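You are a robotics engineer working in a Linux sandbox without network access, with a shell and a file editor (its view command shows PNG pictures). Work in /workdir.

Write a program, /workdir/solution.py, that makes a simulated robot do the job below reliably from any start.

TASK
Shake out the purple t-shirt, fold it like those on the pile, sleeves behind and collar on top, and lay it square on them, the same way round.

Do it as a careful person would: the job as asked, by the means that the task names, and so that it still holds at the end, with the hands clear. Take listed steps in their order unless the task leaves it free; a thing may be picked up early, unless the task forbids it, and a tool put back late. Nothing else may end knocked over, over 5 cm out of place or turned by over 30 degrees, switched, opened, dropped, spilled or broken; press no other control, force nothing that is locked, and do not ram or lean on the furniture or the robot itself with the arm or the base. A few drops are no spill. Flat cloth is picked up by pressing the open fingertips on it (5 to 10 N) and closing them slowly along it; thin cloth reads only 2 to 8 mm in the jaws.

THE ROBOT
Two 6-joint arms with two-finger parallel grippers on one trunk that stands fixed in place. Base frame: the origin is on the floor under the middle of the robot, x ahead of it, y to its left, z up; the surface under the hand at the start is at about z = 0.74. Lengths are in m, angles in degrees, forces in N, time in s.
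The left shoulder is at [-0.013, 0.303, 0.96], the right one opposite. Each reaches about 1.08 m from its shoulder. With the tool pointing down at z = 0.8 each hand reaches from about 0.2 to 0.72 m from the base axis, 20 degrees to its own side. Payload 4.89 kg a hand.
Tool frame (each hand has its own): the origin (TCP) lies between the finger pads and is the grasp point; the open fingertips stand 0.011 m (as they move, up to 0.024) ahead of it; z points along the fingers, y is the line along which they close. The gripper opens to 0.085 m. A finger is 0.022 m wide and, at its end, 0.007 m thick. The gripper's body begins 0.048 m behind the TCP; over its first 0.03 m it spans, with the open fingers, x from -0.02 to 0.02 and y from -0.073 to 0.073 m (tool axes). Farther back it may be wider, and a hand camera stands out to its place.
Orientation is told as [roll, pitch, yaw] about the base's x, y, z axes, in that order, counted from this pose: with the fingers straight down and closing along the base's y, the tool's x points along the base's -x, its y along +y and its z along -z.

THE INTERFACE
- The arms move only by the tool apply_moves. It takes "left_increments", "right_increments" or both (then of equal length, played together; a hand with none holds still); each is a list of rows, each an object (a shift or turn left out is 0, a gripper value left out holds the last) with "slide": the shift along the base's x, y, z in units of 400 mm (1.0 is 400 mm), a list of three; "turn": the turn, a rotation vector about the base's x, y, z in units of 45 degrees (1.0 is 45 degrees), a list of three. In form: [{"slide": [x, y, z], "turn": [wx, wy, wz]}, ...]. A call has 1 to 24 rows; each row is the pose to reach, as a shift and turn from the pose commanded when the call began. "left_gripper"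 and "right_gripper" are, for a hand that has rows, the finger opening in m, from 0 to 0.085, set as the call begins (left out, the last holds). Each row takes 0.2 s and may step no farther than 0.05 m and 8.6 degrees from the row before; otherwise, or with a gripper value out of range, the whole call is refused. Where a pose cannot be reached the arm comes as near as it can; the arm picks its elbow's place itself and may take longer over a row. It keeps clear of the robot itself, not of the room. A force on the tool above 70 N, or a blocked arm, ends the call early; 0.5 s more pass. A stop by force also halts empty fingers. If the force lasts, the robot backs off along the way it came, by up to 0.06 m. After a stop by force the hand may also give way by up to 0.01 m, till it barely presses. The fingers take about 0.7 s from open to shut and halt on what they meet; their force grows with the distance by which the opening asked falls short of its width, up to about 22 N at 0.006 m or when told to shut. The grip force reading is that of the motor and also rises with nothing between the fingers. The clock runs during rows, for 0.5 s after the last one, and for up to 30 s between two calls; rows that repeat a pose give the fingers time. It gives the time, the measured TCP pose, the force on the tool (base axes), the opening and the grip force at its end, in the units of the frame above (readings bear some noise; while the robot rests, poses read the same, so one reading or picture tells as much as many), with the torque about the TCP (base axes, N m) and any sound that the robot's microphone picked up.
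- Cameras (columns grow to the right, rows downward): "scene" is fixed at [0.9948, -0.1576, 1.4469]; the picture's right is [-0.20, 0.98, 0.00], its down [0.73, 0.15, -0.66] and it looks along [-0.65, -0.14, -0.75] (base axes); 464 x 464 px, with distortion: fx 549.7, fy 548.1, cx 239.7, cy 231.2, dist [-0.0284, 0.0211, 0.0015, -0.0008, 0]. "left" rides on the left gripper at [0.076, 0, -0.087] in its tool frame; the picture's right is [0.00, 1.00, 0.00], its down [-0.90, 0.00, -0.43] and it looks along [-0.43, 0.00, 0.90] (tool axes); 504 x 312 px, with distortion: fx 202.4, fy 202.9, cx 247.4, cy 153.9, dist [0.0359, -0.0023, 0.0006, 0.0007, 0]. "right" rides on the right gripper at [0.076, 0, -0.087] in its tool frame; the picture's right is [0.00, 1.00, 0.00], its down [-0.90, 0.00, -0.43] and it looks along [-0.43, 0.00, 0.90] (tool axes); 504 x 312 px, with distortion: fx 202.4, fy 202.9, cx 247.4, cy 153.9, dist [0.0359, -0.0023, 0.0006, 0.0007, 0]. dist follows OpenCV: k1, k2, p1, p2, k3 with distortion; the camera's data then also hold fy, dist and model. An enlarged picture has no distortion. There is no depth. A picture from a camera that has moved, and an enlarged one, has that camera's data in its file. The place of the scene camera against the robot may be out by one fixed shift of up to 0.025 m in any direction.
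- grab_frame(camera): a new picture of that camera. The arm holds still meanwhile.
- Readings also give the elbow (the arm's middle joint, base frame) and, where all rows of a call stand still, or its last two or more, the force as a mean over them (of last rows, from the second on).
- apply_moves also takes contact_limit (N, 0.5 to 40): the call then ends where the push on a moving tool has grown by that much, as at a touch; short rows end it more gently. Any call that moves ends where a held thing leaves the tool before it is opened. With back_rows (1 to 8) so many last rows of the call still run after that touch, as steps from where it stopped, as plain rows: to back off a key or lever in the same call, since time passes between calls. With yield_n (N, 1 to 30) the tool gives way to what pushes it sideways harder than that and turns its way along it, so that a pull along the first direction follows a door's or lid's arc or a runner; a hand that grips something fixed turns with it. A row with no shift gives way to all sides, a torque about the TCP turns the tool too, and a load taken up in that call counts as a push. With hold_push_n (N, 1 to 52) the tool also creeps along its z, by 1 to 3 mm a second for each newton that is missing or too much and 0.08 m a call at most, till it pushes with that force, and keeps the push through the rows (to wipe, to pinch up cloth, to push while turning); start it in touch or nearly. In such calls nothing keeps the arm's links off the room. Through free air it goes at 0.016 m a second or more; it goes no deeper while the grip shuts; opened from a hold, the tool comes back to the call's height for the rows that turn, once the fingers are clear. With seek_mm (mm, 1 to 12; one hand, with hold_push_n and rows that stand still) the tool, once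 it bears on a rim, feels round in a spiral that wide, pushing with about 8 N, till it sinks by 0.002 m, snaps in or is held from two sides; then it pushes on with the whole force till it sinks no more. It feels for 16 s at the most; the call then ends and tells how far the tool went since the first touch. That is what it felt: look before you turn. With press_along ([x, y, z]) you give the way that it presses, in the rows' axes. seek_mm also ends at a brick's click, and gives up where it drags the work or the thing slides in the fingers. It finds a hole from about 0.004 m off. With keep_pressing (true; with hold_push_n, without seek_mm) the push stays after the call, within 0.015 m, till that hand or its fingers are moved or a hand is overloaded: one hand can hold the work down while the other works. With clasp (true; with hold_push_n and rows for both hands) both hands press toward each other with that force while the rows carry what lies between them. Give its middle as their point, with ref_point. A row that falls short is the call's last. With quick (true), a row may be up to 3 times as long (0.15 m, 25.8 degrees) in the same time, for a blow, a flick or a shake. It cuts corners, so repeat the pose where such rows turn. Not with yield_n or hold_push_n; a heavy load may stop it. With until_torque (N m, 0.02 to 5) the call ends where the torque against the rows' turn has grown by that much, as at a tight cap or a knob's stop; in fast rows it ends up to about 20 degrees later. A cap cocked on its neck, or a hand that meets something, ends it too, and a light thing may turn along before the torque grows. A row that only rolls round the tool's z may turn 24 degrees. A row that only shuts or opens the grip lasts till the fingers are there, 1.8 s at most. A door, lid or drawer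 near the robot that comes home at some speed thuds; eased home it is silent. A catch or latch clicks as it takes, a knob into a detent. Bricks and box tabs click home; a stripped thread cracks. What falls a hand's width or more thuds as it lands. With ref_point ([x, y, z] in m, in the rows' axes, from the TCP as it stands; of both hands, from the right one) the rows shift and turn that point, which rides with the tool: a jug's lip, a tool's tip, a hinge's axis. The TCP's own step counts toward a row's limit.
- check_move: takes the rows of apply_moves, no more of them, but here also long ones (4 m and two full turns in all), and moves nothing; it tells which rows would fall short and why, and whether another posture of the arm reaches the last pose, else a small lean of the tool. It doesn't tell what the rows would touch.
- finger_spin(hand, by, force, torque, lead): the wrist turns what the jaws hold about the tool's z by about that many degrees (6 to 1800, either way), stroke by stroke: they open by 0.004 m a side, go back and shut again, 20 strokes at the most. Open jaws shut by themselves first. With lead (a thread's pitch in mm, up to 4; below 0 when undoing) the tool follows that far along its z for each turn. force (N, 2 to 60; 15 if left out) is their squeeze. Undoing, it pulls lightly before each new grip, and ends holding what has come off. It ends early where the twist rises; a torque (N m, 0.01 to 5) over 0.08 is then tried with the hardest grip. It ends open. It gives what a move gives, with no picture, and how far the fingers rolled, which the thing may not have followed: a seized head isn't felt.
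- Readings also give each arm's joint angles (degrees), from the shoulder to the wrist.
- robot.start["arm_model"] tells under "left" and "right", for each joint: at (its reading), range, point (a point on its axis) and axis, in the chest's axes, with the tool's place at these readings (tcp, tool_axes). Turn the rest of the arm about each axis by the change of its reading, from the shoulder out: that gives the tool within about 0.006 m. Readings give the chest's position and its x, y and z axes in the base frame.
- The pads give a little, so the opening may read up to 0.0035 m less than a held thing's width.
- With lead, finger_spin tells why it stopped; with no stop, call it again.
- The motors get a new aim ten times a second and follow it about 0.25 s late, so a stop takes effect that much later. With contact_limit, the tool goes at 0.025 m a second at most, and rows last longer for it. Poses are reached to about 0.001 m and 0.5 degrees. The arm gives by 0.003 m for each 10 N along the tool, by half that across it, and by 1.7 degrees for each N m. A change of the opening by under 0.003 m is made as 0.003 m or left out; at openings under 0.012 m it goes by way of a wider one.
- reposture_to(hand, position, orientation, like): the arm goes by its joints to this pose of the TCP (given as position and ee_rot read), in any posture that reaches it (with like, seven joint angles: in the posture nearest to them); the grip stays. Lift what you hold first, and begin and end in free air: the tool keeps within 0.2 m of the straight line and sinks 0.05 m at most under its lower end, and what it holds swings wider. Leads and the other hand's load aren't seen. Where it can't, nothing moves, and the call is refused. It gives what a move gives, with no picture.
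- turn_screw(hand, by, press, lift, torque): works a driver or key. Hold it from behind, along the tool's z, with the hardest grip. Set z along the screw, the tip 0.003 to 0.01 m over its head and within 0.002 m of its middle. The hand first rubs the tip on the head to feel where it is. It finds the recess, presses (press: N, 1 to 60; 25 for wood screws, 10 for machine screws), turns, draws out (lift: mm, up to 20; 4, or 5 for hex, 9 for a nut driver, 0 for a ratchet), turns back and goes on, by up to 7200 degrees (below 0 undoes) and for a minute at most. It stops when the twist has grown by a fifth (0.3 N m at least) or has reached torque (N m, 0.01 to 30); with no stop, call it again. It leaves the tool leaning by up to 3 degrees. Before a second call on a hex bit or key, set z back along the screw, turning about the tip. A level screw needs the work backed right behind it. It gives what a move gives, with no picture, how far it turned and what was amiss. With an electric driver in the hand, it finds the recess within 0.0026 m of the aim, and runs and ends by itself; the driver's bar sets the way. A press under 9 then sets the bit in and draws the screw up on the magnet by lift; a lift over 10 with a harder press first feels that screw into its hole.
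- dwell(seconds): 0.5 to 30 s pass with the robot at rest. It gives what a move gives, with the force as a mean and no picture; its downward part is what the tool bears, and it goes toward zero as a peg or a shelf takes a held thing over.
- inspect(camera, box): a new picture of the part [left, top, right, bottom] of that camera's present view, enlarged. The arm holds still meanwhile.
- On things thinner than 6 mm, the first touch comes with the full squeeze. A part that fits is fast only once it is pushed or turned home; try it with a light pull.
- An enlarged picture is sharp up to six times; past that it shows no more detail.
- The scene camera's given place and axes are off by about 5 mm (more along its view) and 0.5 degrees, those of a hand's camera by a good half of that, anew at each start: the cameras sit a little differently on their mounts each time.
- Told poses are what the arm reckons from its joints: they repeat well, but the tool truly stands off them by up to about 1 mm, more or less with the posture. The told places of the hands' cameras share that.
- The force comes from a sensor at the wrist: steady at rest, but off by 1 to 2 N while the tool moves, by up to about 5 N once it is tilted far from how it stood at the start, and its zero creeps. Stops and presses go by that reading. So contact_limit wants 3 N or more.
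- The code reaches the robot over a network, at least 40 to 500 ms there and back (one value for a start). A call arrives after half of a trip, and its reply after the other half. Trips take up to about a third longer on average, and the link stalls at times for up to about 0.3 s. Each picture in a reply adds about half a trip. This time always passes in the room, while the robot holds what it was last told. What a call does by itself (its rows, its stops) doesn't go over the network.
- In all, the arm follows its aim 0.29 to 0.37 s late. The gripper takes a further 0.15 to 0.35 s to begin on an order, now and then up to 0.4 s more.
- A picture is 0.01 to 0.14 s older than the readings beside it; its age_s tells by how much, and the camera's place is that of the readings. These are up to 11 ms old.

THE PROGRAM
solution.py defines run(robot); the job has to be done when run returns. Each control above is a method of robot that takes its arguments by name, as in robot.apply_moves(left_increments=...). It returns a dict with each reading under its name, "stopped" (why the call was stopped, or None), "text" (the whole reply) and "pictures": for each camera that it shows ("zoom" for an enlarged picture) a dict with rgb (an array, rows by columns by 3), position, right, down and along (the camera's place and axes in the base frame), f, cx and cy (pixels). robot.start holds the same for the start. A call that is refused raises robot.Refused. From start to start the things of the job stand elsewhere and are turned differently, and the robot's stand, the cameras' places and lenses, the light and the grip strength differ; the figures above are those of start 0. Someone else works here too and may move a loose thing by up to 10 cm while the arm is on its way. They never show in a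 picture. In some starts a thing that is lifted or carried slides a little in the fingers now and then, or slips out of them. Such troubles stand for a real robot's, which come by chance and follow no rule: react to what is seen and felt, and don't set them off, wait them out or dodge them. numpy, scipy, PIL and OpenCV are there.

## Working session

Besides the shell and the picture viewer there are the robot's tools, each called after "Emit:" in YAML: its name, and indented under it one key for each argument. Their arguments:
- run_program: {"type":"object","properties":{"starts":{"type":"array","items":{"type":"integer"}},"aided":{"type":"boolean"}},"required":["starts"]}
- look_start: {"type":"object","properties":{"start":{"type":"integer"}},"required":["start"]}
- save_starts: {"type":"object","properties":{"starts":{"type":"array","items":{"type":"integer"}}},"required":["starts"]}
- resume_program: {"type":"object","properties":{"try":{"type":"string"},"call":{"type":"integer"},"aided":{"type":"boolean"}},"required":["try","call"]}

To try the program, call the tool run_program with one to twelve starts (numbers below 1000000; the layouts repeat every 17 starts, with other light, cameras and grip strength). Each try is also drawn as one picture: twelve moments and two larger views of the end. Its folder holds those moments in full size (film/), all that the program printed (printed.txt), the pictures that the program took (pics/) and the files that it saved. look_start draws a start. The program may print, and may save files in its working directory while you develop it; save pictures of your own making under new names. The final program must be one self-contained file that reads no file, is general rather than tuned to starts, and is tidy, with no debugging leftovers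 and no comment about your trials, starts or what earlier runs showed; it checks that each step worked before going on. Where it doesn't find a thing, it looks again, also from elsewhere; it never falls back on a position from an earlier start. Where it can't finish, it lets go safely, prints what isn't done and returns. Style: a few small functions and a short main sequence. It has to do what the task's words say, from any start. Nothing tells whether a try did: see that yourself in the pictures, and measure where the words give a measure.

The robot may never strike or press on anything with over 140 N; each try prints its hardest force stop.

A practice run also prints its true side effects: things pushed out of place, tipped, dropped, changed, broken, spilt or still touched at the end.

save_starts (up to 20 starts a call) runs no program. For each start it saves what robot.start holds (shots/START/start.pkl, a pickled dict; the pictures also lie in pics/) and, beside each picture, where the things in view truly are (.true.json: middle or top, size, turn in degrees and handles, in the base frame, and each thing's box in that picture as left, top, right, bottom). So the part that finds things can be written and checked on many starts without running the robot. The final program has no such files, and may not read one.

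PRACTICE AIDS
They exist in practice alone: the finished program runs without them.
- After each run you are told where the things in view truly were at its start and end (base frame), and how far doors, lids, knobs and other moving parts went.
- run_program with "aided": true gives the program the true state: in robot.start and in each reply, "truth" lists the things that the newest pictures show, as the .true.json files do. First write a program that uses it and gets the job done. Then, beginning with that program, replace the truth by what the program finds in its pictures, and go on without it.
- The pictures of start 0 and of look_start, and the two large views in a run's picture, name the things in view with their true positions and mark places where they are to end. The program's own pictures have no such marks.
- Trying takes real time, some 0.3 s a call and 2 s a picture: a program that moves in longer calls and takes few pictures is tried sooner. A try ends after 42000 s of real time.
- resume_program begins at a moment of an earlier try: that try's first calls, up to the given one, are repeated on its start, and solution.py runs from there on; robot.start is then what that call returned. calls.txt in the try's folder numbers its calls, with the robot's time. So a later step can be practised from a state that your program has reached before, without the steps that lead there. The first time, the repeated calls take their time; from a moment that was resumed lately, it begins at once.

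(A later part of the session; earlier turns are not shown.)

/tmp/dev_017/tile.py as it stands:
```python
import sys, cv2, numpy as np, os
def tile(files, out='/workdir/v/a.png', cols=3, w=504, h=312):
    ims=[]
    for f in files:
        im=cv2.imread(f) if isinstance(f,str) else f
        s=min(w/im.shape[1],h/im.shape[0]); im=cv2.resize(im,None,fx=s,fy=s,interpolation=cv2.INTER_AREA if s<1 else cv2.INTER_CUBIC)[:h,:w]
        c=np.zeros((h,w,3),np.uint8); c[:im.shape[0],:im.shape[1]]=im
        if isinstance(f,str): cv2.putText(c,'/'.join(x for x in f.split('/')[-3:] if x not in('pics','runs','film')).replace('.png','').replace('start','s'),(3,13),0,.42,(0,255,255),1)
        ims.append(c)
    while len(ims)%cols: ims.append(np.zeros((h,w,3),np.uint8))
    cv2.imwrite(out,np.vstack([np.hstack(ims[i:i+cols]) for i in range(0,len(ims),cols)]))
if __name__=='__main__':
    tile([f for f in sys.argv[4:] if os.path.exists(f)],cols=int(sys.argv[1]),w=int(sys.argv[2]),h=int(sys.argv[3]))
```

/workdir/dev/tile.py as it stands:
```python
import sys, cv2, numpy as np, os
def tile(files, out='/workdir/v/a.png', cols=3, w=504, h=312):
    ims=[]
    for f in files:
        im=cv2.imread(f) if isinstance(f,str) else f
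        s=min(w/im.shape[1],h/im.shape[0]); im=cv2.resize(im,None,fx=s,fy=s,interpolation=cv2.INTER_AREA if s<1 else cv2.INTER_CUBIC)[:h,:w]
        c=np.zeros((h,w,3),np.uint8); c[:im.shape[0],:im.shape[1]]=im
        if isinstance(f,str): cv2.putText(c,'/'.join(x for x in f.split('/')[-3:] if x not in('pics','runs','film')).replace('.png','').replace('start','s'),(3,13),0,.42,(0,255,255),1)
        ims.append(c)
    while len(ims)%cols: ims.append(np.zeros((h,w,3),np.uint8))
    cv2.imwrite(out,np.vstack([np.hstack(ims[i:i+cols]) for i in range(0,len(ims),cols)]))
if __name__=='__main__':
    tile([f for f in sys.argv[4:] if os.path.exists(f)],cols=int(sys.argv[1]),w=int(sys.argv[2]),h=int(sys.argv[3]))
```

```bash
cd /workdir; for s in 30 41; do echo == $s; sed "s/{'centre.*//" runs/019_start$s/log.txt | grep -v SHORT | cut -c1-220 | tail -n +2; done | head -330
```

```text
== 30
   2.6   see purple 1 call 2 [0.697, -0.327] area 0.028 emblem 0 whole True 
  13.4   see pink 1 call 10 [0.452, -0.59] area 0.0366 emblem 52 whole True 
  13.4   rect [0.451, -0.589] -24.0 [0.176, 0.21] extent [[-0.091, -0.107], [0.09, 0.112]]
  22.2   see purple 2 call 12 [0.699, -0.327] area 0.0285 emblem 0 whole True 
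  22.2   hem ([0.635, -0.338], 6) 0.0281
  22.2 draw_out call 12
  22.2   plan [[0.663, -0.424]] (21, [([0.768, -0.62], 104)]) cpu 10.2
  22.2       right closing 49 from [0.663, -0.424, 0.0, 0.0, 0.0, -41.081] to [0.768, -0.62, 0.012, 0.0, 0.0, -41.081] leans [0, 0, 0, 0, 11, 21, 11, 0, 0, 0, 0]
  35.5   pinch True ('right', 0.0035, [0.014, 0.015, 0.005], [-1.3, -1.1, 5.8])
  48.7   release ('right', 0.0035, [-0.001, 0.0, 0.0])
  54.0   see purple 3 call 24 [0.708, -0.385] area 0.0482 emblem 0 whole True 
  54.0   hem ([0.648, -0.429], 23) 0.0211
  54.0 lay_by_tips call 24
  54.0   plan [[0.704, -0.194], [0.782, -0.62]] (69, [([0.832, -0.236], 214)]) cpu 2.3
  54.0       left closing -81 from [0.704, -0.194, 0.0, 0.0, 0.0, 8.678] to [0.724, -0.075, 0.012, 0.0, 0.0, 31.243] leans [0, 7, 7, 7, 7, 15, 7, 0, 0, 0, 0]
  54.0       right closing 83 from [0.782, -0.62, 0.0, 0.0, 0.0, -7.47] to [0.94, -0.397, 0.012, 0.0, 0.0, 15.094] leans [0, 0, 0, 0, 0, 7, 0, 0, 0, 0, 0]
  69.1   pinch True ('left', 0.0035, [0.004, -0.019, 0.003], [-0.3, 2.6, 8.0]) ('right', 0.0035, [0.003, 0.019, 0.005], [0.0, -1.5, 5.4])
  81.6   release ('left', 0.0035, [-0.0, 0.0, -0.0]) ('right', 0.0035, [0.001, 0.0, 0.001])
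  87.5   see purple 4 call 35 [0.737, -0.327] area 0.0897 emblem 0 whole True 
  87.5   hem ([0.783, -0.475], 88) 0.0153
  87.5 lay_by_tips call 35
  87.5   plan [[0.548, -0.295], [0.951, -0.42]] (125, [([0.832, -0.236], 214)]) cpu 2.0
  87.5       left closing 10 from [0.548, -0.295, 0.0, 0.0, 0.0, -80.307] to [0.727, -0.079, 0.012, 0.0, 0.0, -118.132] leans [0, 0, 8, 8, 8, 17, 8, 0, 0, 0, 0]
  87.5       right closing 158 from [0.951, -0.42, 0.0, -16.549, -41.846, -111.578] to [0.937, -0.393, 0.012, 0.0, 0.0, -149.403] leans [45, 22, 8, 0, 0, 0, 0, 0, 0, 0, 0]
  87.5    route 7 tight 0.063 cost 134
 107.5   pinch True ('left', 0.0035, [0.019, 0.002, 0.002], [-1.6, -0.1, 7.4]) ('right', 0.0029, [-0.018, 0.007, 0.01], [0.6, -0.4, 5.6])
 120.0   release ('left', 0.0035, [0.0, 0.0, -0.001]) ('right', 0.0029, [-0.0, -0.0, -0.0])
 126.7   see purple 5 call 47 [0.701, -0.32] area 0.1052 emblem 0 whole True 
 126.7   hem ([0.563, -0.408], 33) 0.0011
 126.7 lay_by_hem call 47
 126.7   plan [[0.501, -0.275], [0.654, -0.518]] (531, [([0.544, -0.492], 44)]) cpu 2.0
 126.7       left closing -57 from [0.501, -0.275, 0.0, 0.0, 0.0, -146.875] to [0.45, -0.395, 0.012, 0.0, 0.0, -135.093] leans [0, 0, 7, 23, 31, 45, 30, 15, 7, 0, 0]
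 126.7       right closing 123 from [0.654, -0.518, 0.0, 0.0, 0.0, 33.125] to [0.638, -0.589, 0.012, 0.0, 0.0, 44.907] leans [0, 0, 8, 17, 38, 50, 38, 17, 8, 0, 0]
 138.4   pinch True ('left', 0.0029, [0.008, -0.012, 0.003], [-0.6, 2.1, 6.0]) ('right', 0.004, [-0.007, 0.012, 0.004], [0.9, -1.9, 5.5])
 151.1   release ('left', 0.0024, [0.0, 0.001, -0.0]) ('right', 0.0035, [0.0, 0.001, 0.0])
 157.2   see purple 6 call 58 [0.687, -0.349] area 0.1409 emblem 37 whole True 
 157.2   hem ([0.535, -0.501], 44) 0.0034
 157.2 lay_by_tips call 58
 157.2   plan [[0.606, -0.119], [0.892, -0.42]] (196, [([0.608, -0.46], 34)]) cpu 1.2
 157.2       left closing -52 from [0.606, -0.119, 0.0, 0.0, 0.0, 37.604] to [0.504, -0.306, 0.012, 0.0, 0.0, 28.637] leans [0, 0, 8, 17, 27, 38, 24, 11, 0, 0, 0]
 157.2       right closing 152 from [0.892, -0.42, 0.0, 0.0, 0.0, 61.855] to [0.712, -0.614, 0.012, 0.0, 0.0, 52.888] leans [0, 0, 7, 22, 31, 40, 31, 15, 7, 0, 0]
 167.0   pinch True ('left', 0.004, [0.013, -0.016, 0.004], [-0.5, 2.0, 6.5]) ('right', 0.0029, [-0.016, 0.01, 0.005], [1.9, -0.6, 6.1])
 177.9   release ('left', 0.004, [0.0, 0.0, 0.0]) ('right', 0.0029, [0.0, 0.0, 0.0])
 184.0   see purple 7 call 69 [0.727, -0.395] area 0.0984 emblem 1 whole True 
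 184.0   hem ([0.858, -0.318], 211) 0.0007
 184.0 lay_by_hem call 69
 184.0   plan [[0.917, -0.457], [0.769, -0.202]] (592, [([0.864, -0.236], 224)]) cpu 1.4
 184.0       right closing 121 from [0.917, -0.457, 0.0, 0.0, 0.0, 31.095] to [0.958, -0.333, 0.012, 0.0, 0.0, 44.006] leans [0, 0, 0, 0, 0, 8, 0, 0, 0, 0, 0]
 184.0       left closing -79 from [0.769, -0.202, 0.0, -14.72, -2.886, -168.905] to [0.77, -0.139, 0.012, 0.0, 0.0, -155.994] leans [15, 17, 27, 38, 53, 60, 45, 24, 8, 0, 0]
 194.6   pinch False ('right', 0.0019, [-0.007, 0.011, 0.003], [0.7, -1.1, 6.2]) ('left', 0.0, [0.003, -0.012, 0.005], [-0.2, 2.1, 7.3])
 194.6   release ('right', 0.0019, [-0.047, -0.112, -0.009]) ('left', 0.0, [0.001, -0.075, -0.007])
 201.7   see purple 8 call 77 [0.727, -0.394] area 0.0959 emblem 2 whole True 
 201.7   hem ([0.856, -0.314], 212) 0.0027
 201.7   flat None [0.428, 0.306]
 201.7 draw_out call 77
 201.7   plan [[0.502, -0.3]] (22, [([0.768, -0.62], 104)]) cpu 0.7
 201.7       right closing -6 from [0.502, -0.3, 0.0, 0.0, 0.0, 84.326] to [0.768, -0.62, 0.012, 0.0, 0.0, 84.326] leans [0, 0, 0, 0, 11, 21, 11, 0, 0, 0, 0]
 212.5   pinch True ('right', 0.0048, [0.02, -0.001, 0.005], [-1.9, 0.4, 7.7])
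 225.4   release ('right', 0.0048, [-0.001, 0.001, 0.001])
 230.9   see purple 9 call 89 [0.697, -0.413] area 0.0488 emblem 0 whole True 
 230.9   hem ([0.772, -0.437], 179) 0.0158
 230.9 lay_by_tips call 89
 230.9   plan [[0.604, -0.25], [0.779, -0.63]] (70, [([0.832, -0.236], 214)]) cpu 1.7
 230.9       left closing -61 from [0.604, -0.25, 0.0, 0.0, 0.0, 29.441] to [0.728, -0.081, 0.012, 0.0, 0.0, 39.757] leans [0, 7, 7, 7, 7, 15, 7, 0, 0, 0, 0]
 230.9       right closing 133 from [0.779, -0.63, 0.0, 0.0, 0.0, 42.961] to [0.936, -0.391, 0.012, 0.0, 0.0, 53.277] leans [0, 0, 0, 0, 0, 8, 0, 0, 0, 0, 0]
 245.6   pinch True ('left', 0.004, [0.01, -0.017, 0.002], [-0.9, 2.6, 7.4]) ('right', 0.0045, [-0.012, 0.014, 0.006], [1.6, -1.1, 6.8])
 256.2   release ('left', 0.004, [0.001, -0.0, -0.001]) ('right', 0.0045, [-0.0, -0.0, -0.0])
 262.4   see purple 10 call 100 [0.727, -0.297] area 0.0835 emblem 31 whole True 
 262.4   hem ([0.615, -0.214], -38) 0.0115
 262.4 lay_by_tips call 100
 262.4   plan [[0.547, -0.346], [0.954, -0.395]] None cpu 0.7
 264.4   see purple 11 call 102 [0.727, -0.297] area 0.0832 emblem 32 whole True 
 264.4   hem ([0.615, -0.215], -38) 0.0114
 264.4 draw_out call 102
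 264.4   plan [[0.954, -0.391]] (23, [([0.768, -0.62], 104)]) cpu 0.5
 264.4       right closing -167 from [0.954, -0.391, 0.0, 0.0, 0.0, -77.369] to [0.768, -0.62, 0.012, 0.0, 0.0, -77.369] leans [0, 0, 0, 8, 11, 21, 11, 0, 0, 0, 0]
 273.7   pinch True ('right', 0.0035, [-0.019, -0.004, 0.006], [2.0, 0.6, 7.0])
 287.7   release ('right', 0.0035, [-0.0, 0.0, 0.001])
 293.2   see purple 12 call 114 [0.731, -0.409] area 0.0531 emblem 13 whole True 
 293.2   hem ([0.672, -0.479], 26) 0.0171
 293.2 lay_by_tips call 114
 293.2   plan [[0.707, -0.211], [0.788, -0.638]] (73, [([0.832, -0.236], 214)]) cpu 1.5
 293.2       left closing -73 from [0.707, -0.211, 0.0, -7.161, -2.229, 17.293] to [0.723, -0.074, 0.012, 0.0, 0.0, 41.57] leans [8, 11, 8, 8, 8, 15, 8, 0, 0, 0, 0]
 293.2       right closing 119 from [0.788, -0.638, 0.0, 0.0, 0.0, 28.952] to [0.941, -0.398, 0.012, 0.0, 0.0, 53.228] leans [0, 0, 0, 0, 0, 8, 0, 0, 0, 0, 0]
 304.4   pinch True ('left', 0.0032, [0.006, -0.019, 0.004], [-0.8, 1.9, 7.4]) ('right', 0.004, [-0.009, 0.017, 0.005], [0.8, -2.1, 6.7])
 315.2   release ('left', 0.0032, [0.0, -0.001, 0.0]) ('right', 0.0035, [0.0, -0.0, -0.001])
 321.2   see purple 13 call 125 [0.719, -0.289] area 0.0811 emblem 22 whole True 
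 321.2   hem ([0.613, -0.194], -39) 0.0102
 321.2 lay_by_tips call 125
 321.2   plan [[0.535, -0.321], [0.947, -0.411]] (93, [([0.832, -0.236], 214)]) cpu 1.6
 321.2       left closing 20 from [0.535, -0.321, 0.0, -5.014, 14.137, -70.47] to [0.727, -0.079, 0.012, 0.0, 0.0, -112.836] leans [15, 8, 8, 8, 8, 15, 8, 0, 0, 0, 0]
 321.2       right closing 163 from [0.947, -0.411, 0.0, -6.528, -21.532, 73.134] to [0.937, -0.393, 0.012, 0.0, 0.0, 30.769] leans [22, 17, 11, 0, 0, 0, 0, 0, 0, 0, 0]
 321.2    route 7 tight 0.087 cost 236
 342.0   pinch True ('left', 0.0032, [0.018, 0.005, 0.004], [-1.8, -0.7, 6.8]) ('right', 0.004, [-0.018, 0.005, 0.008], [1.9, -0.5, 7.2])
 354.0   release ('left', 0.0032, [0.0, -0.0, 0.0]) ('right', 0.0035, [0.0, 0.0, -0.0])
 360.9   see purple 14 call 137 [0.696, -0.32] area 0.0996 emblem 0 whole True 
 360.9   hem ([0.562, -0.402], 32) 0.0021
 360.9 lay_by_hem call 137
 360.9   plan [[0.507, -0.265], [0.654, -0.504]] (532, [([0.544, -0.492], 44)]) cpu 1.5
 360.9       left closing -58 from [0.507, -0.265, 0.0, 0.0, 0.0, 32.281] to [0.45, -0.395, 0.012, 0.0, 0.0, 44.573] leans [0, 0, 8, 22, 31, 45, 30, 15, 8, 0, 0]
 360.9       right closing 122 from [0.654, -0.504, 0.0, 0.0, 0.0, 32.281] to [0.638, -0.589, 0.012, 0.0, 0.0, 44.573] leans [0, 0, 7, 15, 38, 50, 38, 17, 7, 0, 0]
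 375.0   pinch True ('left', 0.0024, [0.008, -0.011, 0.003], [-1.0, 1.5, 6.5]) ('right', 0.0032, [-0.006, 0.011, 0.003], [1.0, -1.5, 5.2])
 388.8   release ('left', 0.0019, [0.001, -0.0, -0.0]) ('right', 0.0032, [0.0, -0.0, -0.0])
 395.1   see purple 15 call 149 [0.684, -0.364] area 0.1348 emblem 0 whole True 
 395.1   hem ([0.533, -0.513], 45) 0.0036
 395.1   flat ([0.534, -0.515], 44) [0.388, 0.435]
 395.1 fold_sides call 149
 395.1   flap 1 hem [0.138, 0.013] 0.065
 395.1   flap 1 sleeve [0.192, 0.308] 0.114
 395.1   plan [[0.448, -0.407], [0.623, -0.163]] (106, []) cpu 0.6
 395.1       right closing -46 from [0.448, -0.407, 0.0, 0.0, 0.0, 43.93] to [0.501, -0.463, 0.024, 20.813, -21.606, 43.93] leans [0, 8, 15, 15, 22, 30, 30]
 395.1       left closing -46 from [0.623, -0.163, 0.0, 0.0, 0.0, 43.93] to [0.744, -0.288, 0.028, -15.61, 16.204, 43.93] leans [0, 0, 0, 8, 8, 15, 22]
 408.3   pinch True ('right', 0.0032, [0.01, -0.01, 0.004], [-1.6, 1.1, 5.6]) ('left', 0.0035, [0.011, -0.011, 0.003], [-1.3, 1.0, 7.1])
 411.6   release ('right', 0.0032, [-0.0, -0.0, -0.002]) ('left', 0.0035, [-0.001, -0.0, -0.003])
 417.7   see purple 16 call 158 [0.706, -0.393] area 0.1019 emblem 0 whole True 
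 417.7   frame [0.53, -0.512] 43.3
 417.7   flap -1 hem [0.134, 0.022] 0.061
 417.7   flap -1 sleeve [0.169, 0.308] 0.091
 417.7   plan [[0.638, -0.594], [0.87, -0.423]] None cpu 0.3
 417.7   flap -1 sleeve [0.169, 0.308] 0.091
 417.7   plan [[0.87, -0.423]] (5, []) cpu 0.0
 417.7       right closing 133 from [0.87, -0.423, 0.0, 0.0, 0.0, 43.341] to [0.775, -0.322, 0.038, -15.443, 16.364, 43.341] leans [0, 8, 8, 15, 22, 22, 22]
 417.7    STOP 160 stopped in row 5 (right hand): the force on the tool passed its limit at 164 N (the readings are from after the stop); the commanded pose is now the m
 427.7 end
== 41
   2.4   see purple 1 call 2 [0.662, 0.243] area 0.0255 emblem 0 whole True 
  13.4   see pink 1 call 10 [0.663, -0.135] area 0.0363 emblem 50 whole True 
  13.4   rect [0.662, -0.136] 16.0 [0.176, 0.208] extent [[-0.091, -0.106], [0.09, 0.112]]
  23.4   see purple 2 call 12 [0.663, 0.243] area 0.0258 emblem 0 whole True 
  23.4   hem None 1
  23.4 draw_out call 12
  23.4   plan [[0.664, 0.34]] (11, [([0.848, 0.388], 229)]) cpu 11.1
  23.4       left closing -129 from [0.664, 0.34, 0.0, 0.0, 0.0, -39.36] to [0.848, 0.388, 0.012, 0.0, 0.0, -39.36] leans [0, 0, 0, 0, 8, 15, 8, 0, 0, 0, 0]
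  36.4   pinch True ('left', 0.0047, [-0.012, -0.015, 0.008], [1.3, 1.5, 6.2])
  49.8   release ('left', 0.0047, [-0.0, -0.001, -0.0])
  55.0   see purple 3 call 24 [0.678, 0.207] area 0.0636 emblem 0 whole True 
  55.0   hem ([0.749, 0.157], 147) 0.0209
  55.0 lay_by_tips call 24
  55.0   plan [[0.512, 0.098], [0.849, 0.385]] (6, [([0.832, 0.196], 169)]) cpu 1.5
  55.0       right closing 40 from [0.512, 0.098, 0.0, 0.0, 0.0, 130.401] to [0.795, 0.001, 0.012, 0.0, 0.0, 168.769] leans [0, 0, 0, 0, 0, 0, 0, 0, 0, 0, 0]
  55.0       left closing -147 from [0.849, 0.385, 0.0, 0.0, 0.0, -56.887] to [0.869, 0.391, 0.012, 0.0, 0.0, -18.519] leans [0, 0, 0, 0, 0, 0, 0, 0, 0, 0, 0]
  65.8   pinch True ('right', 0.004, [0.015, 0.013, 0.003], [-0.5, -1.4, 7.1]) ('left', 0.0045, [-0.016, -0.011, 0.005], [2.3, 0.7, 7.3])
  76.7   release ('right', 0.0035, [-0.0, -0.0, 0.0]) ('left', 0.0045, [0.0, 0.0, 0.001])
  84.9   see purple 4 call 37 [0.736, 0.209] area 0.0657 emblem 0 whole True 
  84.9   hem ([0.672, 0.081], 47) 0.0125
  84.9 lay_by_tips call 37
  84.9   plan [[0.582, 0.18], [0.877, 0.391]] (5, [([0.832, 0.148], 159)]) cpu 1.5
  84.9       right closing 6 from [0.582, 0.18, 0.0, 0.0, 0.0, 95.816] to [0.775, -0.001, 0.012, 0.0, 0.0, 127.584] leans [0, 0, 0, 0, 0, 0, 0, 0, 0, 0, 0]
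  84.9       left closing -145 from [0.877, 0.391, 0.0, 0.0, 0.0, -55.331] to [0.889, 0.297, 0.012, 0.0, 0.0, -23.564] leans [0, 0, 0, 0, 0, 0, 0, 0, 0, 0, 0]
  98.5   pinch True ('right', 0.0035, [0.02, 0.002, 0.003], [-2.2, 0.0, 7.5]) ('left', 0.0045, [-0.016, -0.011, 0.004], [1.9, 1.7, 7.1])
 110.1   release ('right', 0.0035, [0.0, -0.001, 0.0]) ('left', 0.0045, [-0.0, -0.0, -0.0])
 116.1   see purple 5 call 48 [0.72, 0.17] area 0.0628 emblem 0 whole True 
 116.1   hem ([0.648, 0.071], 56) 0.0107
 116.1 lay_by_tips call 48
 116.1   plan [[0.541, 0.156], [0.914, 0.272]] (7, [([0.832, 0.18], 169)]) cpu 1.3
 116.1       right closing 15 from [0.541, 0.156, 0.0, 0.0, 0.0, 105.482] to [0.8, 0.01, 0.012, 0.0, 0.0, 166.47] leans [0, 0, 0, 0, 0, 0, 0, 0, 0, 0, 0]
 116.1       left closing -179 from [0.914, 0.272, 0.0, 0.0, 0.0, -88.765] to [0.864, 0.35, 0.012, 0.0, 0.0, -27.777] leans [0, 0, 0, 0, 0, 0, 0, 0, 0, 0, 0]
 116.1    route 7 tight 0.061 cost 123
 133.7   pinch True ('right', 0.0035, [0.019, 0.005, 0.003], [-1.8, -0.9, 6.7]) ('left', 0.004, [-0.019, -0.001, 0.009], [2.3, 0.2, 7.0])
 144.8   release ('right', 0.0035, [-0.0, -0.001, 0.001]) ('left', 0.004, [-0.0, -0.001, 0.0])
 151.3   see purple 6 call 60 [0.782, 0.175] area 0.0425 emblem 0 whole True 
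 151.3   hem ([0.849, 0.195], 164) 0.0154
 151.3 draw_out call 60
 151.3   plan [[0.878, 0.35]] (12, [([0.848, 0.388], 229)]) cpu 1.5
 151.3       left closing -152 from [0.878, 0.35, 0.0, 0.0, 0.0, -61.567] to [0.848, 0.388, 0.012, 0.0, 0.0, -61.567] leans [0, 0, 0, 0, 8, 15, 8, 0, 0, 0, 0]
 160.4   pinch True ('left', 0.0045, [-0.016, -0.009, 0.008], [1.4, 1.4, 7.4])
 174.2   release ('left', 0.0045, [-0.0, -0.0, 0.0])
 179.2   see purple 7 call 72 [0.72, 0.219] area 0.0507 emblem 0 whole True 
 179.2   hem ([0.791, 0.199], 153) 0.0175
 179.2 lay_by_tips call 72
 179.2   plan [[0.584, 0.061], [0.852, 0.398]] (6, [([0.832, 0.196], 169)]) cpu 1.0
 179.2       right closing 53 from [0.584, 0.061, 0.0, 0.0, 0.0, -37.363] to [0.796, 0.006, 0.012, 0.0, 0.0, -10.199] leans [0, 0, 0, 0, 0, 0, 0, 0, 0, 0, 0]
 179.2       left closing -140 from [0.852, 0.398, 0.0, 0.0, 0.0, -49.986] to [0.868, 0.386, 0.012, 0.0, 0.0, -22.822] leans [0, 0, 0, 0, 0, 0, 0, 0, 0, 0, 0]
 188.7   pinch True ('right', 0.0027, [0.013, 0.016, 0.003], [-0.8, -1.7, 6.7]) ('left', 0.004, [-0.015, -0.012, 0.004], [1.7, 0.6, 7.0])
 199.5   release ('right', 0.0027, [0.0, -0.001, 0.0]) ('left', 0.004, [-0.0, -0.0, 0.001])
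 205.3   see purple 8 call 83 [0.747, 0.225] area 0.0651 emblem 0 whole True 
 205.3   hem ([0.677, 0.097], 38) 0.0103
 205.3 lay_by_tips call 83
 205.3   plan [[0.608, 0.188], [0.877, 0.4]] (5, [([0.832, 0.132], 159)]) cpu 1.0
 205.3       right closing 14 from [0.608, 0.188, 0.0, 0.0, 0.0, 104.181] to [0.779, -0.008, 0.012, 0.0, 0.0, 134.096] leans [0, 0, 0, 0, 0, 0, 0, 0, 0, 0, 0]
 205.3       left closing -134 from [0.877, 0.4, 0.0, 0.0, 0.0, -43.749] to [0.885, 0.272, 0.012, 0.0, 0.0, -13.835] leans [0, 0, 0, 0, 0, 0, 0, 0, 0, 0, 0]
 216.2   pinch True ('right', 0.0027, [0.018, 0.005, 0.005], [-2.4, -0.6, 8.5]) ('left', 0.0035, [-0.013, -0.015, 0.005], [1.1, 1.6, 7.4])
 229.3   release ('right', 0.0027, [0.0, 0.0, 0.0]) ('left', 0.0035, [-0.001, -0.001, -0.0])
 235.2   see purple 9 call 94 [0.745, 0.12] area 0.0526 emblem 0 whole True 
 235.2   hem ([0.834, 0.117], 159) 0.0104
 235.2 draw_out call 94
 235.2   plan [[0.901, 0.272]] (12, [([0.848, 0.388], 229)]) cpu 0.9
 235.2       left closing -164 from [0.901, 0.272, 0.0, 0.0, 0.0, -73.745] to [0.848, 0.388, 0.012, 0.0, 0.0, -73.745] leans [0, 0, 0, 0, 8, 15, 8, 0, 0, 0, 0]
 248.4   pinch True ('left', 0.0065, [-0.019, -0.005, 0.005], [1.8, 0.9, 6.6])
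 261.9   release ('left', 0.0065, [0.0, -0.0, -0.0])
 267.1   see purple 10 call 106 [0.716, 0.222] area 0.0495 emblem 0 whole True 
 267.1   hem ([0.685, 0.29], -51) 0.0198
 267.1 lay_by_tips call 106
 267.1   plan [[0.64, 0.031], [0.844, 0.404]] (6, [([0.832, 0.196], 169)]) cpu 1.0
 267.1       right closing 67 from [0.64, 0.031, 0.0, 0.0, 0.0, -23.156] to [0.796, 0.009, 0.012, 0.0, 0.0, -5.707] leans [0, 0, 0, 0, 0, 0, 0, 0, 0, 0, 0]
 267.1       left closing -130 from [0.844, 0.404, 0.0, 0.0, 0.0, -40.456] to [0.868, 0.383, 0.012, 0.0, 0.0, -23.006] leans [0, 0, 0, 0, 0, 0, 0, 0, 0, 0, 0]
 276.2   pinch True ('right', 0.0027, [0.009, 0.017, 0.004], [-0.9, -2.0, 8.4]) ('left', 0.004, [-0.012, -0.014, 0.005], [1.4, 1.2, 5.7])
 287.1   release ('right', 0.0027, [0.0, -0.0, -0.0]) ('left', 0.004, [-0.0, -0.0, 0.0])
 292.9   see purple 11 call 117 [0.748, 0.225] area 0.0639 emblem 0 whole True 
 292.9   hem ([0.701, 0.331], -48) 0.0097
 292.9 lay_by_tips call 117
 292.9   plan [[0.618, 0.193], [0.88, 0.388]] (6, [([0.832, 0.132], 159)]) cpu 0.9
 292.9       right closing 10 from [0.618, 0.193, 0.0, 0.0, 0.0, 99.947] to [0.782, -0.001, 0.012, 0.0, 0.0, 130.772] leans [0, 0, 0, 0, 0, 0, 0, 0, 0, 0, 0]
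 292.9       left closing -141 from [0.88, 0.388, 0.0, 0.0, 0.0, -51.291] to [0.882, 0.265, 0.012, 0.0, 0.0, -20.466] leans [0, 0, 0, 0, 0, 0, 0, 0, 0, 0, 0]
 303.9   pinch True ('right', 0.004, [0.02, 0.004, 0.004], [-2.3, -1.8, 8.1]) ('left', 0.004, [-0.015, -0.011, 0.005], [2.0, 0.7, 6.8])
 316.3   release ('right', 0.004, [-0.0, -0.0, 0.0]) ('left', 0.0035, [-0.001, 0.0, -0.0])
 322.4   see purple 12 call 128 [0.761, 0.128] area 0.0546 emblem 0 whole True 
 322.4   hem ([0.854, 0.119], 157) 0.0079
 322.4 lay_by_hem call 128
 322.4   plan [[0.769, -0.009], [0.903, 0.294]] (153, [([0.928, 0.084], 159)]) cpu 1.1
 322.4       right closing 67 from [0.769, -0.009, 0.0, 13.799, -5.88, -23.079] to [0.88, -0.042, 0.012, 0.0, 0.0, -19.976] leans [15, 8, 0, 0, 0, 11, 0, 0, 0, 0, 0]
 322.4       left closing -113 from [0.903, 0.294, 0.0, 0.0, 0.0, -23.079] to [0.976, 0.21, 0.012, -6.9, 2.94, -19.976] leans [0, 0, 0, 0, 0, 0, 0, 0, 0, 0, 8]
 332.8   pinch True ('right', 0.0027, [0.005, 0.013, 0.008], [-0.7, -1.6, 7.0]) ('left', 0.0047, [-0.005, -0.013, 0.006], [1.5, 1.4, 6.7])
 346.4   release ('right', 0.0027, [-0.0, -0.001, 0.001]) ('left', 0.0047, [-0.001, 0.0, 0.001])
 352.3   see purple 13 call 139 [0.791, 0.131] area 0.071 emblem 0 whole True 
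 352.3   hem ([0.734, 0.012], 62) 0.0098
 352.3 lay_by_tips call 139
 352.3   plan [[0.632, 0.128], [0.977, 0.211]] (17, [([0.832, 0.164], 169)]) cpu 1.6
 352.3       right closing -29 from [0.632, 0.128, 0.0, 0.0, 0.0, 60.939] to [0.803, 0.011, 0.012, 0.0, 0.0, 124.306] leans [0, 0, 0, 0, 0, 0, 0, 0, 0, 0, 0]
 352.3       left closing -164 from [0.977, 0.211, 0.0, -4.243, 14.387, -73.569] to [0.861, 0.317, 0.012, 0.0, 0.0, -10.203] leans [15, 11, 0, 0, 0, 0, 0, 0, 0, 0, 0]
 362.8   pinch True ('right', 0.0032, [0.019, -0.009, 0.005], [-0.9, -0.2, 5.1]) ('left', 0.0045, [-0.017, -0.005, 0.009], [2.5, 0.1, 6.4])
 374.2   release ('right', 0.0032, [-0.0, -0.0, -0.001]) ('left', 0.004, [-0.0, -0.001, 0.001])
 380.2   see purple 14 call 150 [0.761, 0.164] area 0.0408 emblem 0 whole True 
 380.2   hem ([0.735, 0.255], -44) 0.0148
 380.2 draw_out call 150
 380.2   plan [[0.805, -0.022]] (13, [([0.848, 0.388], 229)]) cpu 0.7
 380.2       left closing 116 from [0.805, -0.022, 0.0, 0.0, 0.0, 26.369] to [0.848, 0.388, 0.012, 0.0, 0.0, 26.369] leans [0, 0, 0, 8, 8, 15, 8, 0, 0, 0, 0]
 389.7   pinch True ('left', 0.0032, [-0.008, 0.017, 0.005], [1.4, -2.0, 7.2])
 403.1   release ('left', 0.0032, [-0.0, -0.0, -0.0])
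 408.3   see purple 15 call 162 [0.697, 0.208] area 0.0462 emblem 0 whole True 
 408.3   hem ([0.776, 0.201], 149) 0.0203
 408.3 lay_by_tips call 162
 408.3   plan [[0.565, 0.069], [0.857, 0.379]] (6, [([0.832, 0.196], 169)]) cpu 0.8
 408.3       right closing 72 from [0.565, 0.069, 0.0, 0.0, 0.0, -17.793] to [0.796, 0.009, 0.012, 0.0, 0.0, 16.503] leans [0, 0, 0, 0, 0, 0, 0, 0, 0, 0, 0]
 408.3       left closing -124 from [0.857, 0.379, 0.0, 0.0, 0.0, -33.996] to [0.868, 0.383, 0.012, 0.0, 0.0, 0.3] leans [0, 0, 0, 0, 0, 0, 0, 0, 0, 0, 0]
 419.0   pinch True ('right', 0.002, [0.006, 0.019, 0.005], [-0.3, -2.7, 7.1]) ('left', 0.0045, [-0.01, -0.016, 0.005], [1.3, 1.2, 7.2])
 430.4 end
```

```bash
cd /workdir; cat dev/vs.py dev/seq.py; python3 dev/seq.py 019 130 14 30 41 74 44 32 46
```

```text
import sys,glob; sys.path.insert(0,'/workdir/dev')
from tile import *
run=sys.argv[1]; cols=int(sys.argv[2]); w=int(sys.argv[3]); rows=[]; skip=int(sys.argv[4])
for s in sys.argv[5:]:
    fs=sorted(glob.glob(f'/workdir/runs/{run}_start{s}/**/v[0-9]*.png',recursive=True))[skip:][-cols:] if skip<0 else sorted(glob.glob(f'/workdir/runs/{run}_start{s}/**/v[0-9]*.png',recursive=True))[skip:skip+cols]
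    for f in fs:
        im=cv2.imread(f); im=np.clip(im*(200/max(60,np.percentile(im,90))),0,255).astype(np.uint8); cv2.putText(im,s+' '+os.path.basename(f)[1:-4],(3,18),0,.65,(0,0,255),2); rows.append(im)
    rows+=[np.zeros((w,w,3),np.uint8)]*(-len(fs)%cols)
tile(rows,cols=cols,w=w,h=w)
"""fixed-frame views of the folding steps: seq.py RUN W starts..."""
import sys,glob,re; sys.path.insert(0,'/workdir/dev')
import geo; from tile import *
run=sys.argv[1]; W=int(sys.argv[2]); ims=[]; cols=int(sys.argv[3])
for s in sys.argv[4:]:
    d=f'/workdir/runs/{run}_start{s}'; log=open(d+'/log.txt').read().split('\n')
    i=[k for k,l in enumerate(log) if 'fold_sides' in l][0]
    m=[re.search(r'flat \(\[(.*), (.*)\], (.*?)\)',l) for l in log[:i] if 'flat ([' in l][-1]; o=np.array([float(m[1]),float(m[2])]); a=np.radians(float(m[3]))
    y=np.array([np.cos(a),np.sin(a)]); x=np.array([-y[1],y[0]])
    ks=[int(re.search(r'see purple (\d+)',l)[1]) for l in log[:i] if 'see purple' in l][-1]
    calls=[int(re.search(r'call (\d+)',l)[1]) for l in log if 'see purple' in l][ks-1:]
    frames=[k+1 for k,l in enumerate(open(d+'/calls.txt')) if 'grab_frame' in l]; fs=sorted(f for f in glob.glob(d+'/pics/*.png') if '000_' not in f)
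    n=0
    for c in calls[:cols]:
        p=geo.load(fs[frames.index(c)]); g=np.stack(np.meshgrid(np.arange(.23,-.23,-.001),np.arange(.48,-.05,-.001)),-1)
        P=o+g[...,:1]*x+g[...,1:]*y; uv=np.nan_to_num(geo.project(p,np.dstack([P,np.full(g.shape[:2],.748)]))).astype(np.float32)
        im=cv2.remap(p['rgb'],uv[...,0],uv[...,1],cv2.INTER_CUBIC)[...,::-1].copy(); im=np.clip(im*(225/max(60,np.percentile(im,90))),0,255).astype(np.uint8)
        for q in (-92,92):
            for yy in range(0,530,20): cv2.line(im,(230+q,yy),(230+q,yy+4),(0,255,0),1)
        cv2.line(im,(0,480),(460,480),(0,255,0),1); cv2.putText(im,f'{s} c{c}',(3,18),0,.65,(0,0,255),2); ims.append(im); n+=1
    ims+=[np.zeros_like(im)]*(cols-n)
tile(ims,cols=cols*max(1,2000//(W*cols)),w=W,h=int(W*53/46))Traceback (most recent call last):
  File "/workdir/dev/seq.py", line 7, in <module>
    i=[k for k,l in enumerate(log) if 'fold_sides' in l][0]
      ~~~~~~~~~~~~~~~~~~~~~~~~~~~~~~~~~~~~~~~~~~~~~~~~~~^^^
IndexError: list index out of range
```

```bash
cd /workdir; python3 dev/vs.py 019 12 165 1 30 41 74 44 32 46 205
```

```text
(no output)
```

View /workdir/v/a.png

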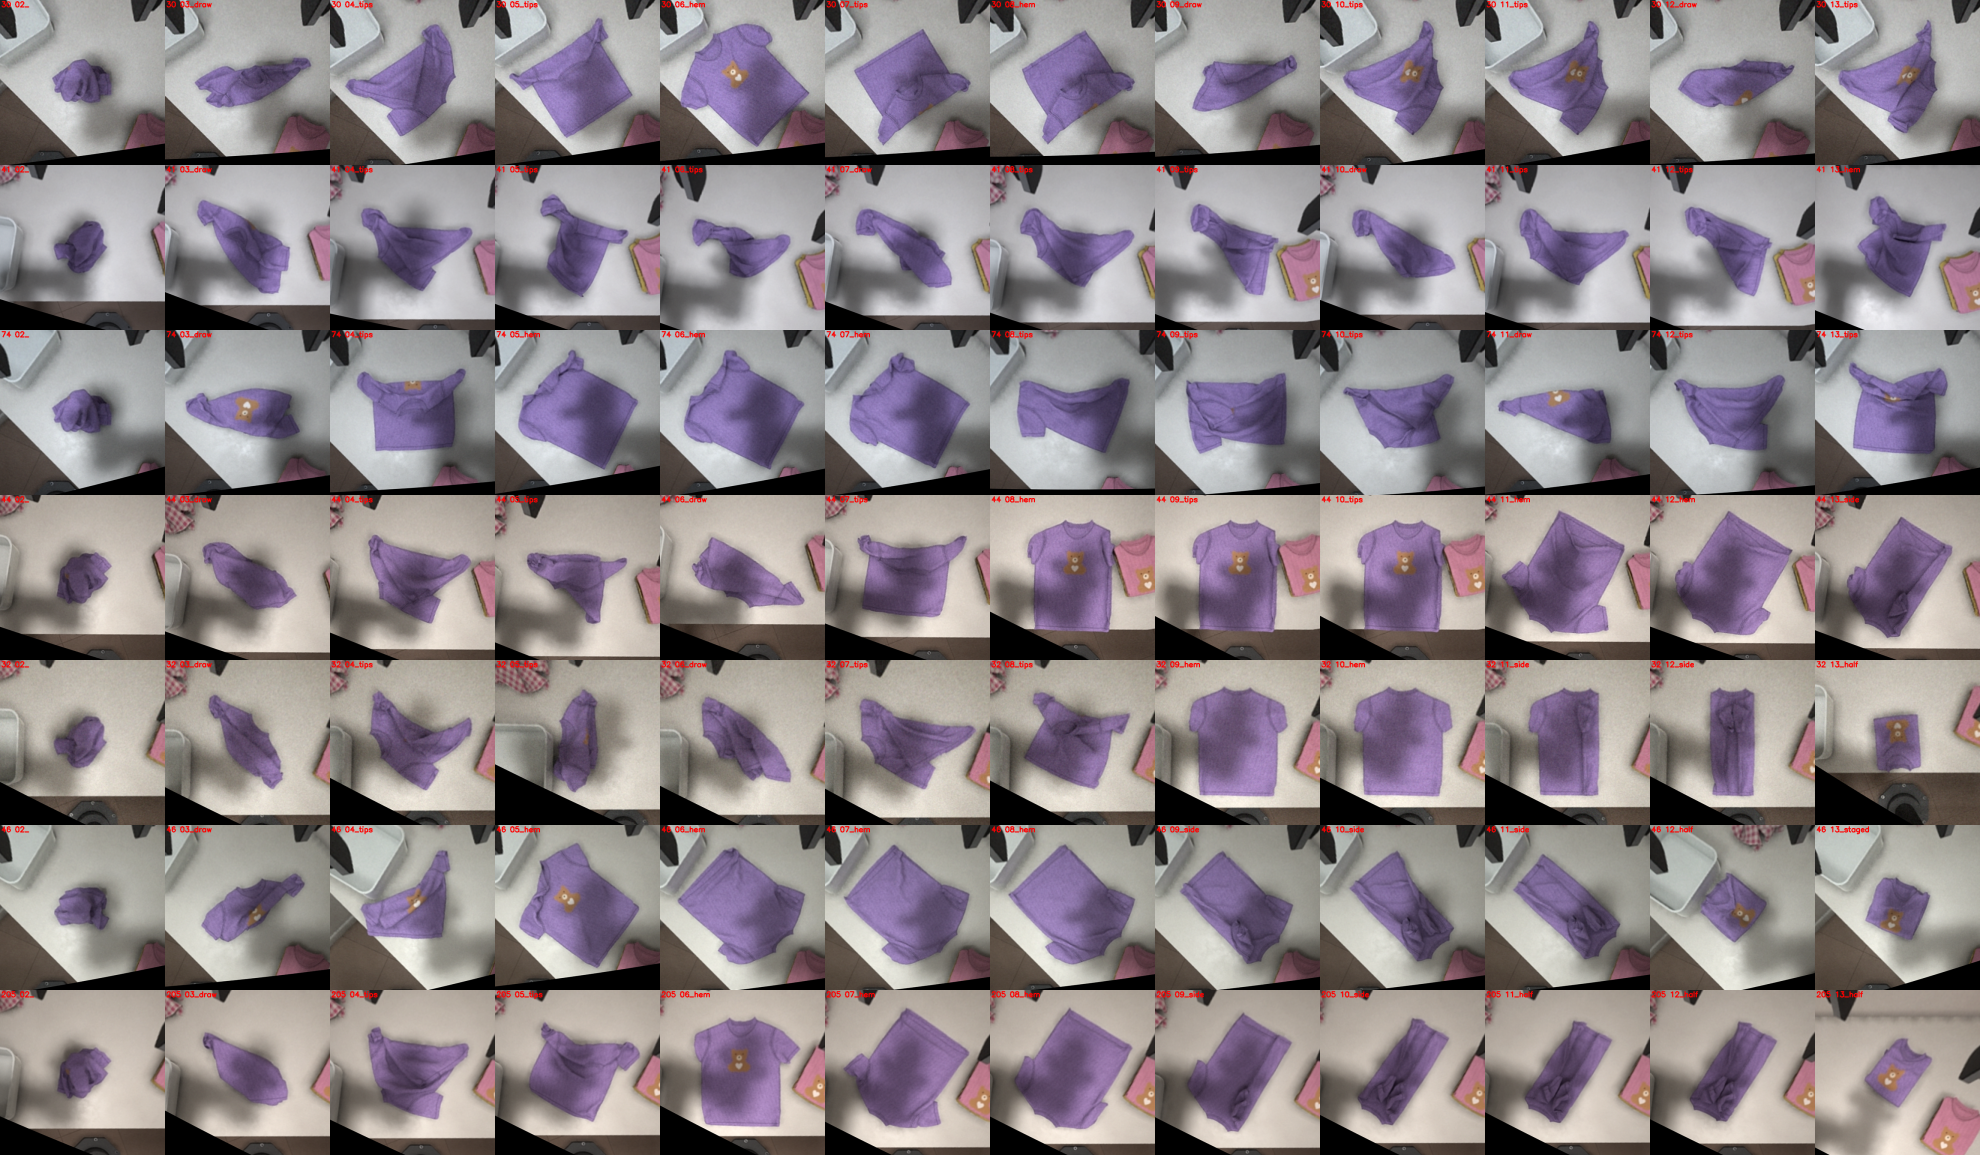

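```bash
cd /workdir; sed -n '/^15[3-9] /p;/^16[0-4] /p' runs/019_start30/poses.txt; grep -E "STOP|SHORT" runs/019_start30/log.txt | tail -5 | cut -c1-400; sed -n 156,163p runs/019_start30/calls.txt | cut -c1-1500; echo; grep -E "STOP|FAILED|FORCE" runs/019_start*/log.txt | cut -c1-260
```

```text
153 408.3 4 hold_push_n ('l', [0.634, -0.173, 0.766], [-0.2, 0.2, 44.0], 0.0035, [36.5, 58.6, 0.0, 57.7, 116.4, 89.8, 80.6]) ('r', [0.458, -0.417, 0.766], [0.3, -0.1, 44.0], 0.0032, [-19.3, 16.2, 0.0, 140.2, 156.2, 89.8, -63.3])
154 411.6 13 ('l', [0.737, -0.282, 0.786], [-22.5, 0.0, 43.9], 0.0035, [37.3, 72.6, 0.0, 34.6, 129.4, 86.6, 81.9]) ('r', [0.509, -0.472, 0.782], [29.8, 0.1, 43.9], 0.0032, [-28.6, 26.9, 0.0, 112.9, 111.1, 81.5, -74.6])
155 413.0 1 ('l', [0.738, -0.282, 0.786], [-22.5, 0.0, 43.9], 0.0304, [37.3, 72.6, 0.0, 34.6, 129.5, 86.6, 81.9]) ('r', [0.509, -0.472, 0.782], [29.7, 0.1, 43.9], 0.0304, [-28.6, 26.9, 0.0, 112.9, 111.2, 81.5, -74.6])
156 414.5 4 ('l', [0.745, -0.289, 0.88], [-22.5, 0.0, 43.9], 0.0304, [37.4, 70.4, 0.0, 24.9, 117.6, 86.7, 82.0]) ('r', [0.516, -0.479, 0.877], [29.7, 0.1, 43.9], 0.0304, [-29.0, 18.5, 0.0, 107.0, 97.0, 81.7, -74.9])
157 417.7 11 quick ('l', [0.44, 0.44, 1.063], [0.1, 0.1, -0.2], 0.0851, [-23.5, -18.0, 0.0, 116.6, 98.6, 90.1, -23.7]) ('r', [0.646, -0.365, 1.243], [0.0, 4.7, 5.4], 0.0848, [-7.3, 16.8, 0.0, 54.6, 66.7, 91.1, -12.6])
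159 421.3 7 quick ('l', [0.44, 0.44, 1.063], [0.1, 0.1, 0.3], 0.0304, [-23.5, -18.0, 0.0, 116.6, 98.7, 90.1, -23.2]) ('r', [0.87, -0.423, 0.878], [0.1, 0.2, 43.1], 0.0301, [-9.7, 49.8, 0.0, 57.2, 106.7, 90.1, -52.8])
160 423.9 6 quick ('l', [0.441, 0.44, 1.063], [0.1, 0.1, 0.3], 0.0851, [-23.5, -17.8, 0.0, 116.5, 98.7, 90.1, -23.2]) ('r', [0.721, -0.48, 0.752], [-1.8, -4.2, 39.3], 0.0856, [-17.8, 40.5, 0.0, 98.8, 143.0, 87.4, -57.0])
161 427.7 15 ('l', [0.44, 0.44, 1.063], [0.1, 0.1, 0.3], 0.0851, [-23.5, -18.0, 0.0, 116.7, 98.7, 90.1, -23.2]) ('r', [0.44, -0.44, 1.062], [-0.5, 0.1, 0.2], 0.0851, [-23.3, -17.9, 0.0, 116.9, 99.1, 90.4, -23.5])
 417.7    STOP 160 stopped in row 5 (right hand): the force on the tool passed its limit at 164 N (the readings are from after the stop); the commanded pose is now the m
156 414.5 s apply_moves
157 417.7 s apply_moves
158 417.8 s grab_frame
159 421.3 s apply_moves
160 423.9 s apply_moves
161 427.7 s apply_moves

runs/019_start30/log.txt: 417.7    STOP 160 stopped in row 5 (right hand): the force on the tool passed its limit at 164 N (the readings are from after the stop); the commanded pose is now the m
runs/019_start32/log.txt:  96.1    STOP 40 stopped in row 15 (right hand): the held thing left the tool; the commanded pose is now the measured one
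runs/019_start34/log.txt: 111.2    STOP 46 stopped in row 23 (left hand): the arm was blocked; the commanded pose is now the measured one
runs/019_start34/log.txt: 116.8    STOP 47 stopped in row 4 (left hand): the arm was blocked (forearm on something outside); the commanded pose is now the measured one
runs/019_start34/log.txt: 118.0    STOP 48 stopped in row 4 (left hand): the arm was blocked (forearm on something outside); the commanded pose is now the measured one
runs/019_start34/log.txt: 119.3    STOP 49 stopped in row 4 (left hand): the arm was blocked; the commanded pose is now the measured one
runs/019_start34/log.txt: 121.3    TRAVEL FAILED {'right': ([0.675, -0.394, 0.48, 4.996, 0.211, 2.418], [0.524, -0.33, 0.339, -3.413, 27.046, -33.293])}
runs/019_start38/log.txt: 361.6    STOP 145 stopped in row 11 (left hand): the arm was blocked (forearm on something outside); the commanded pose is now the measured one
```

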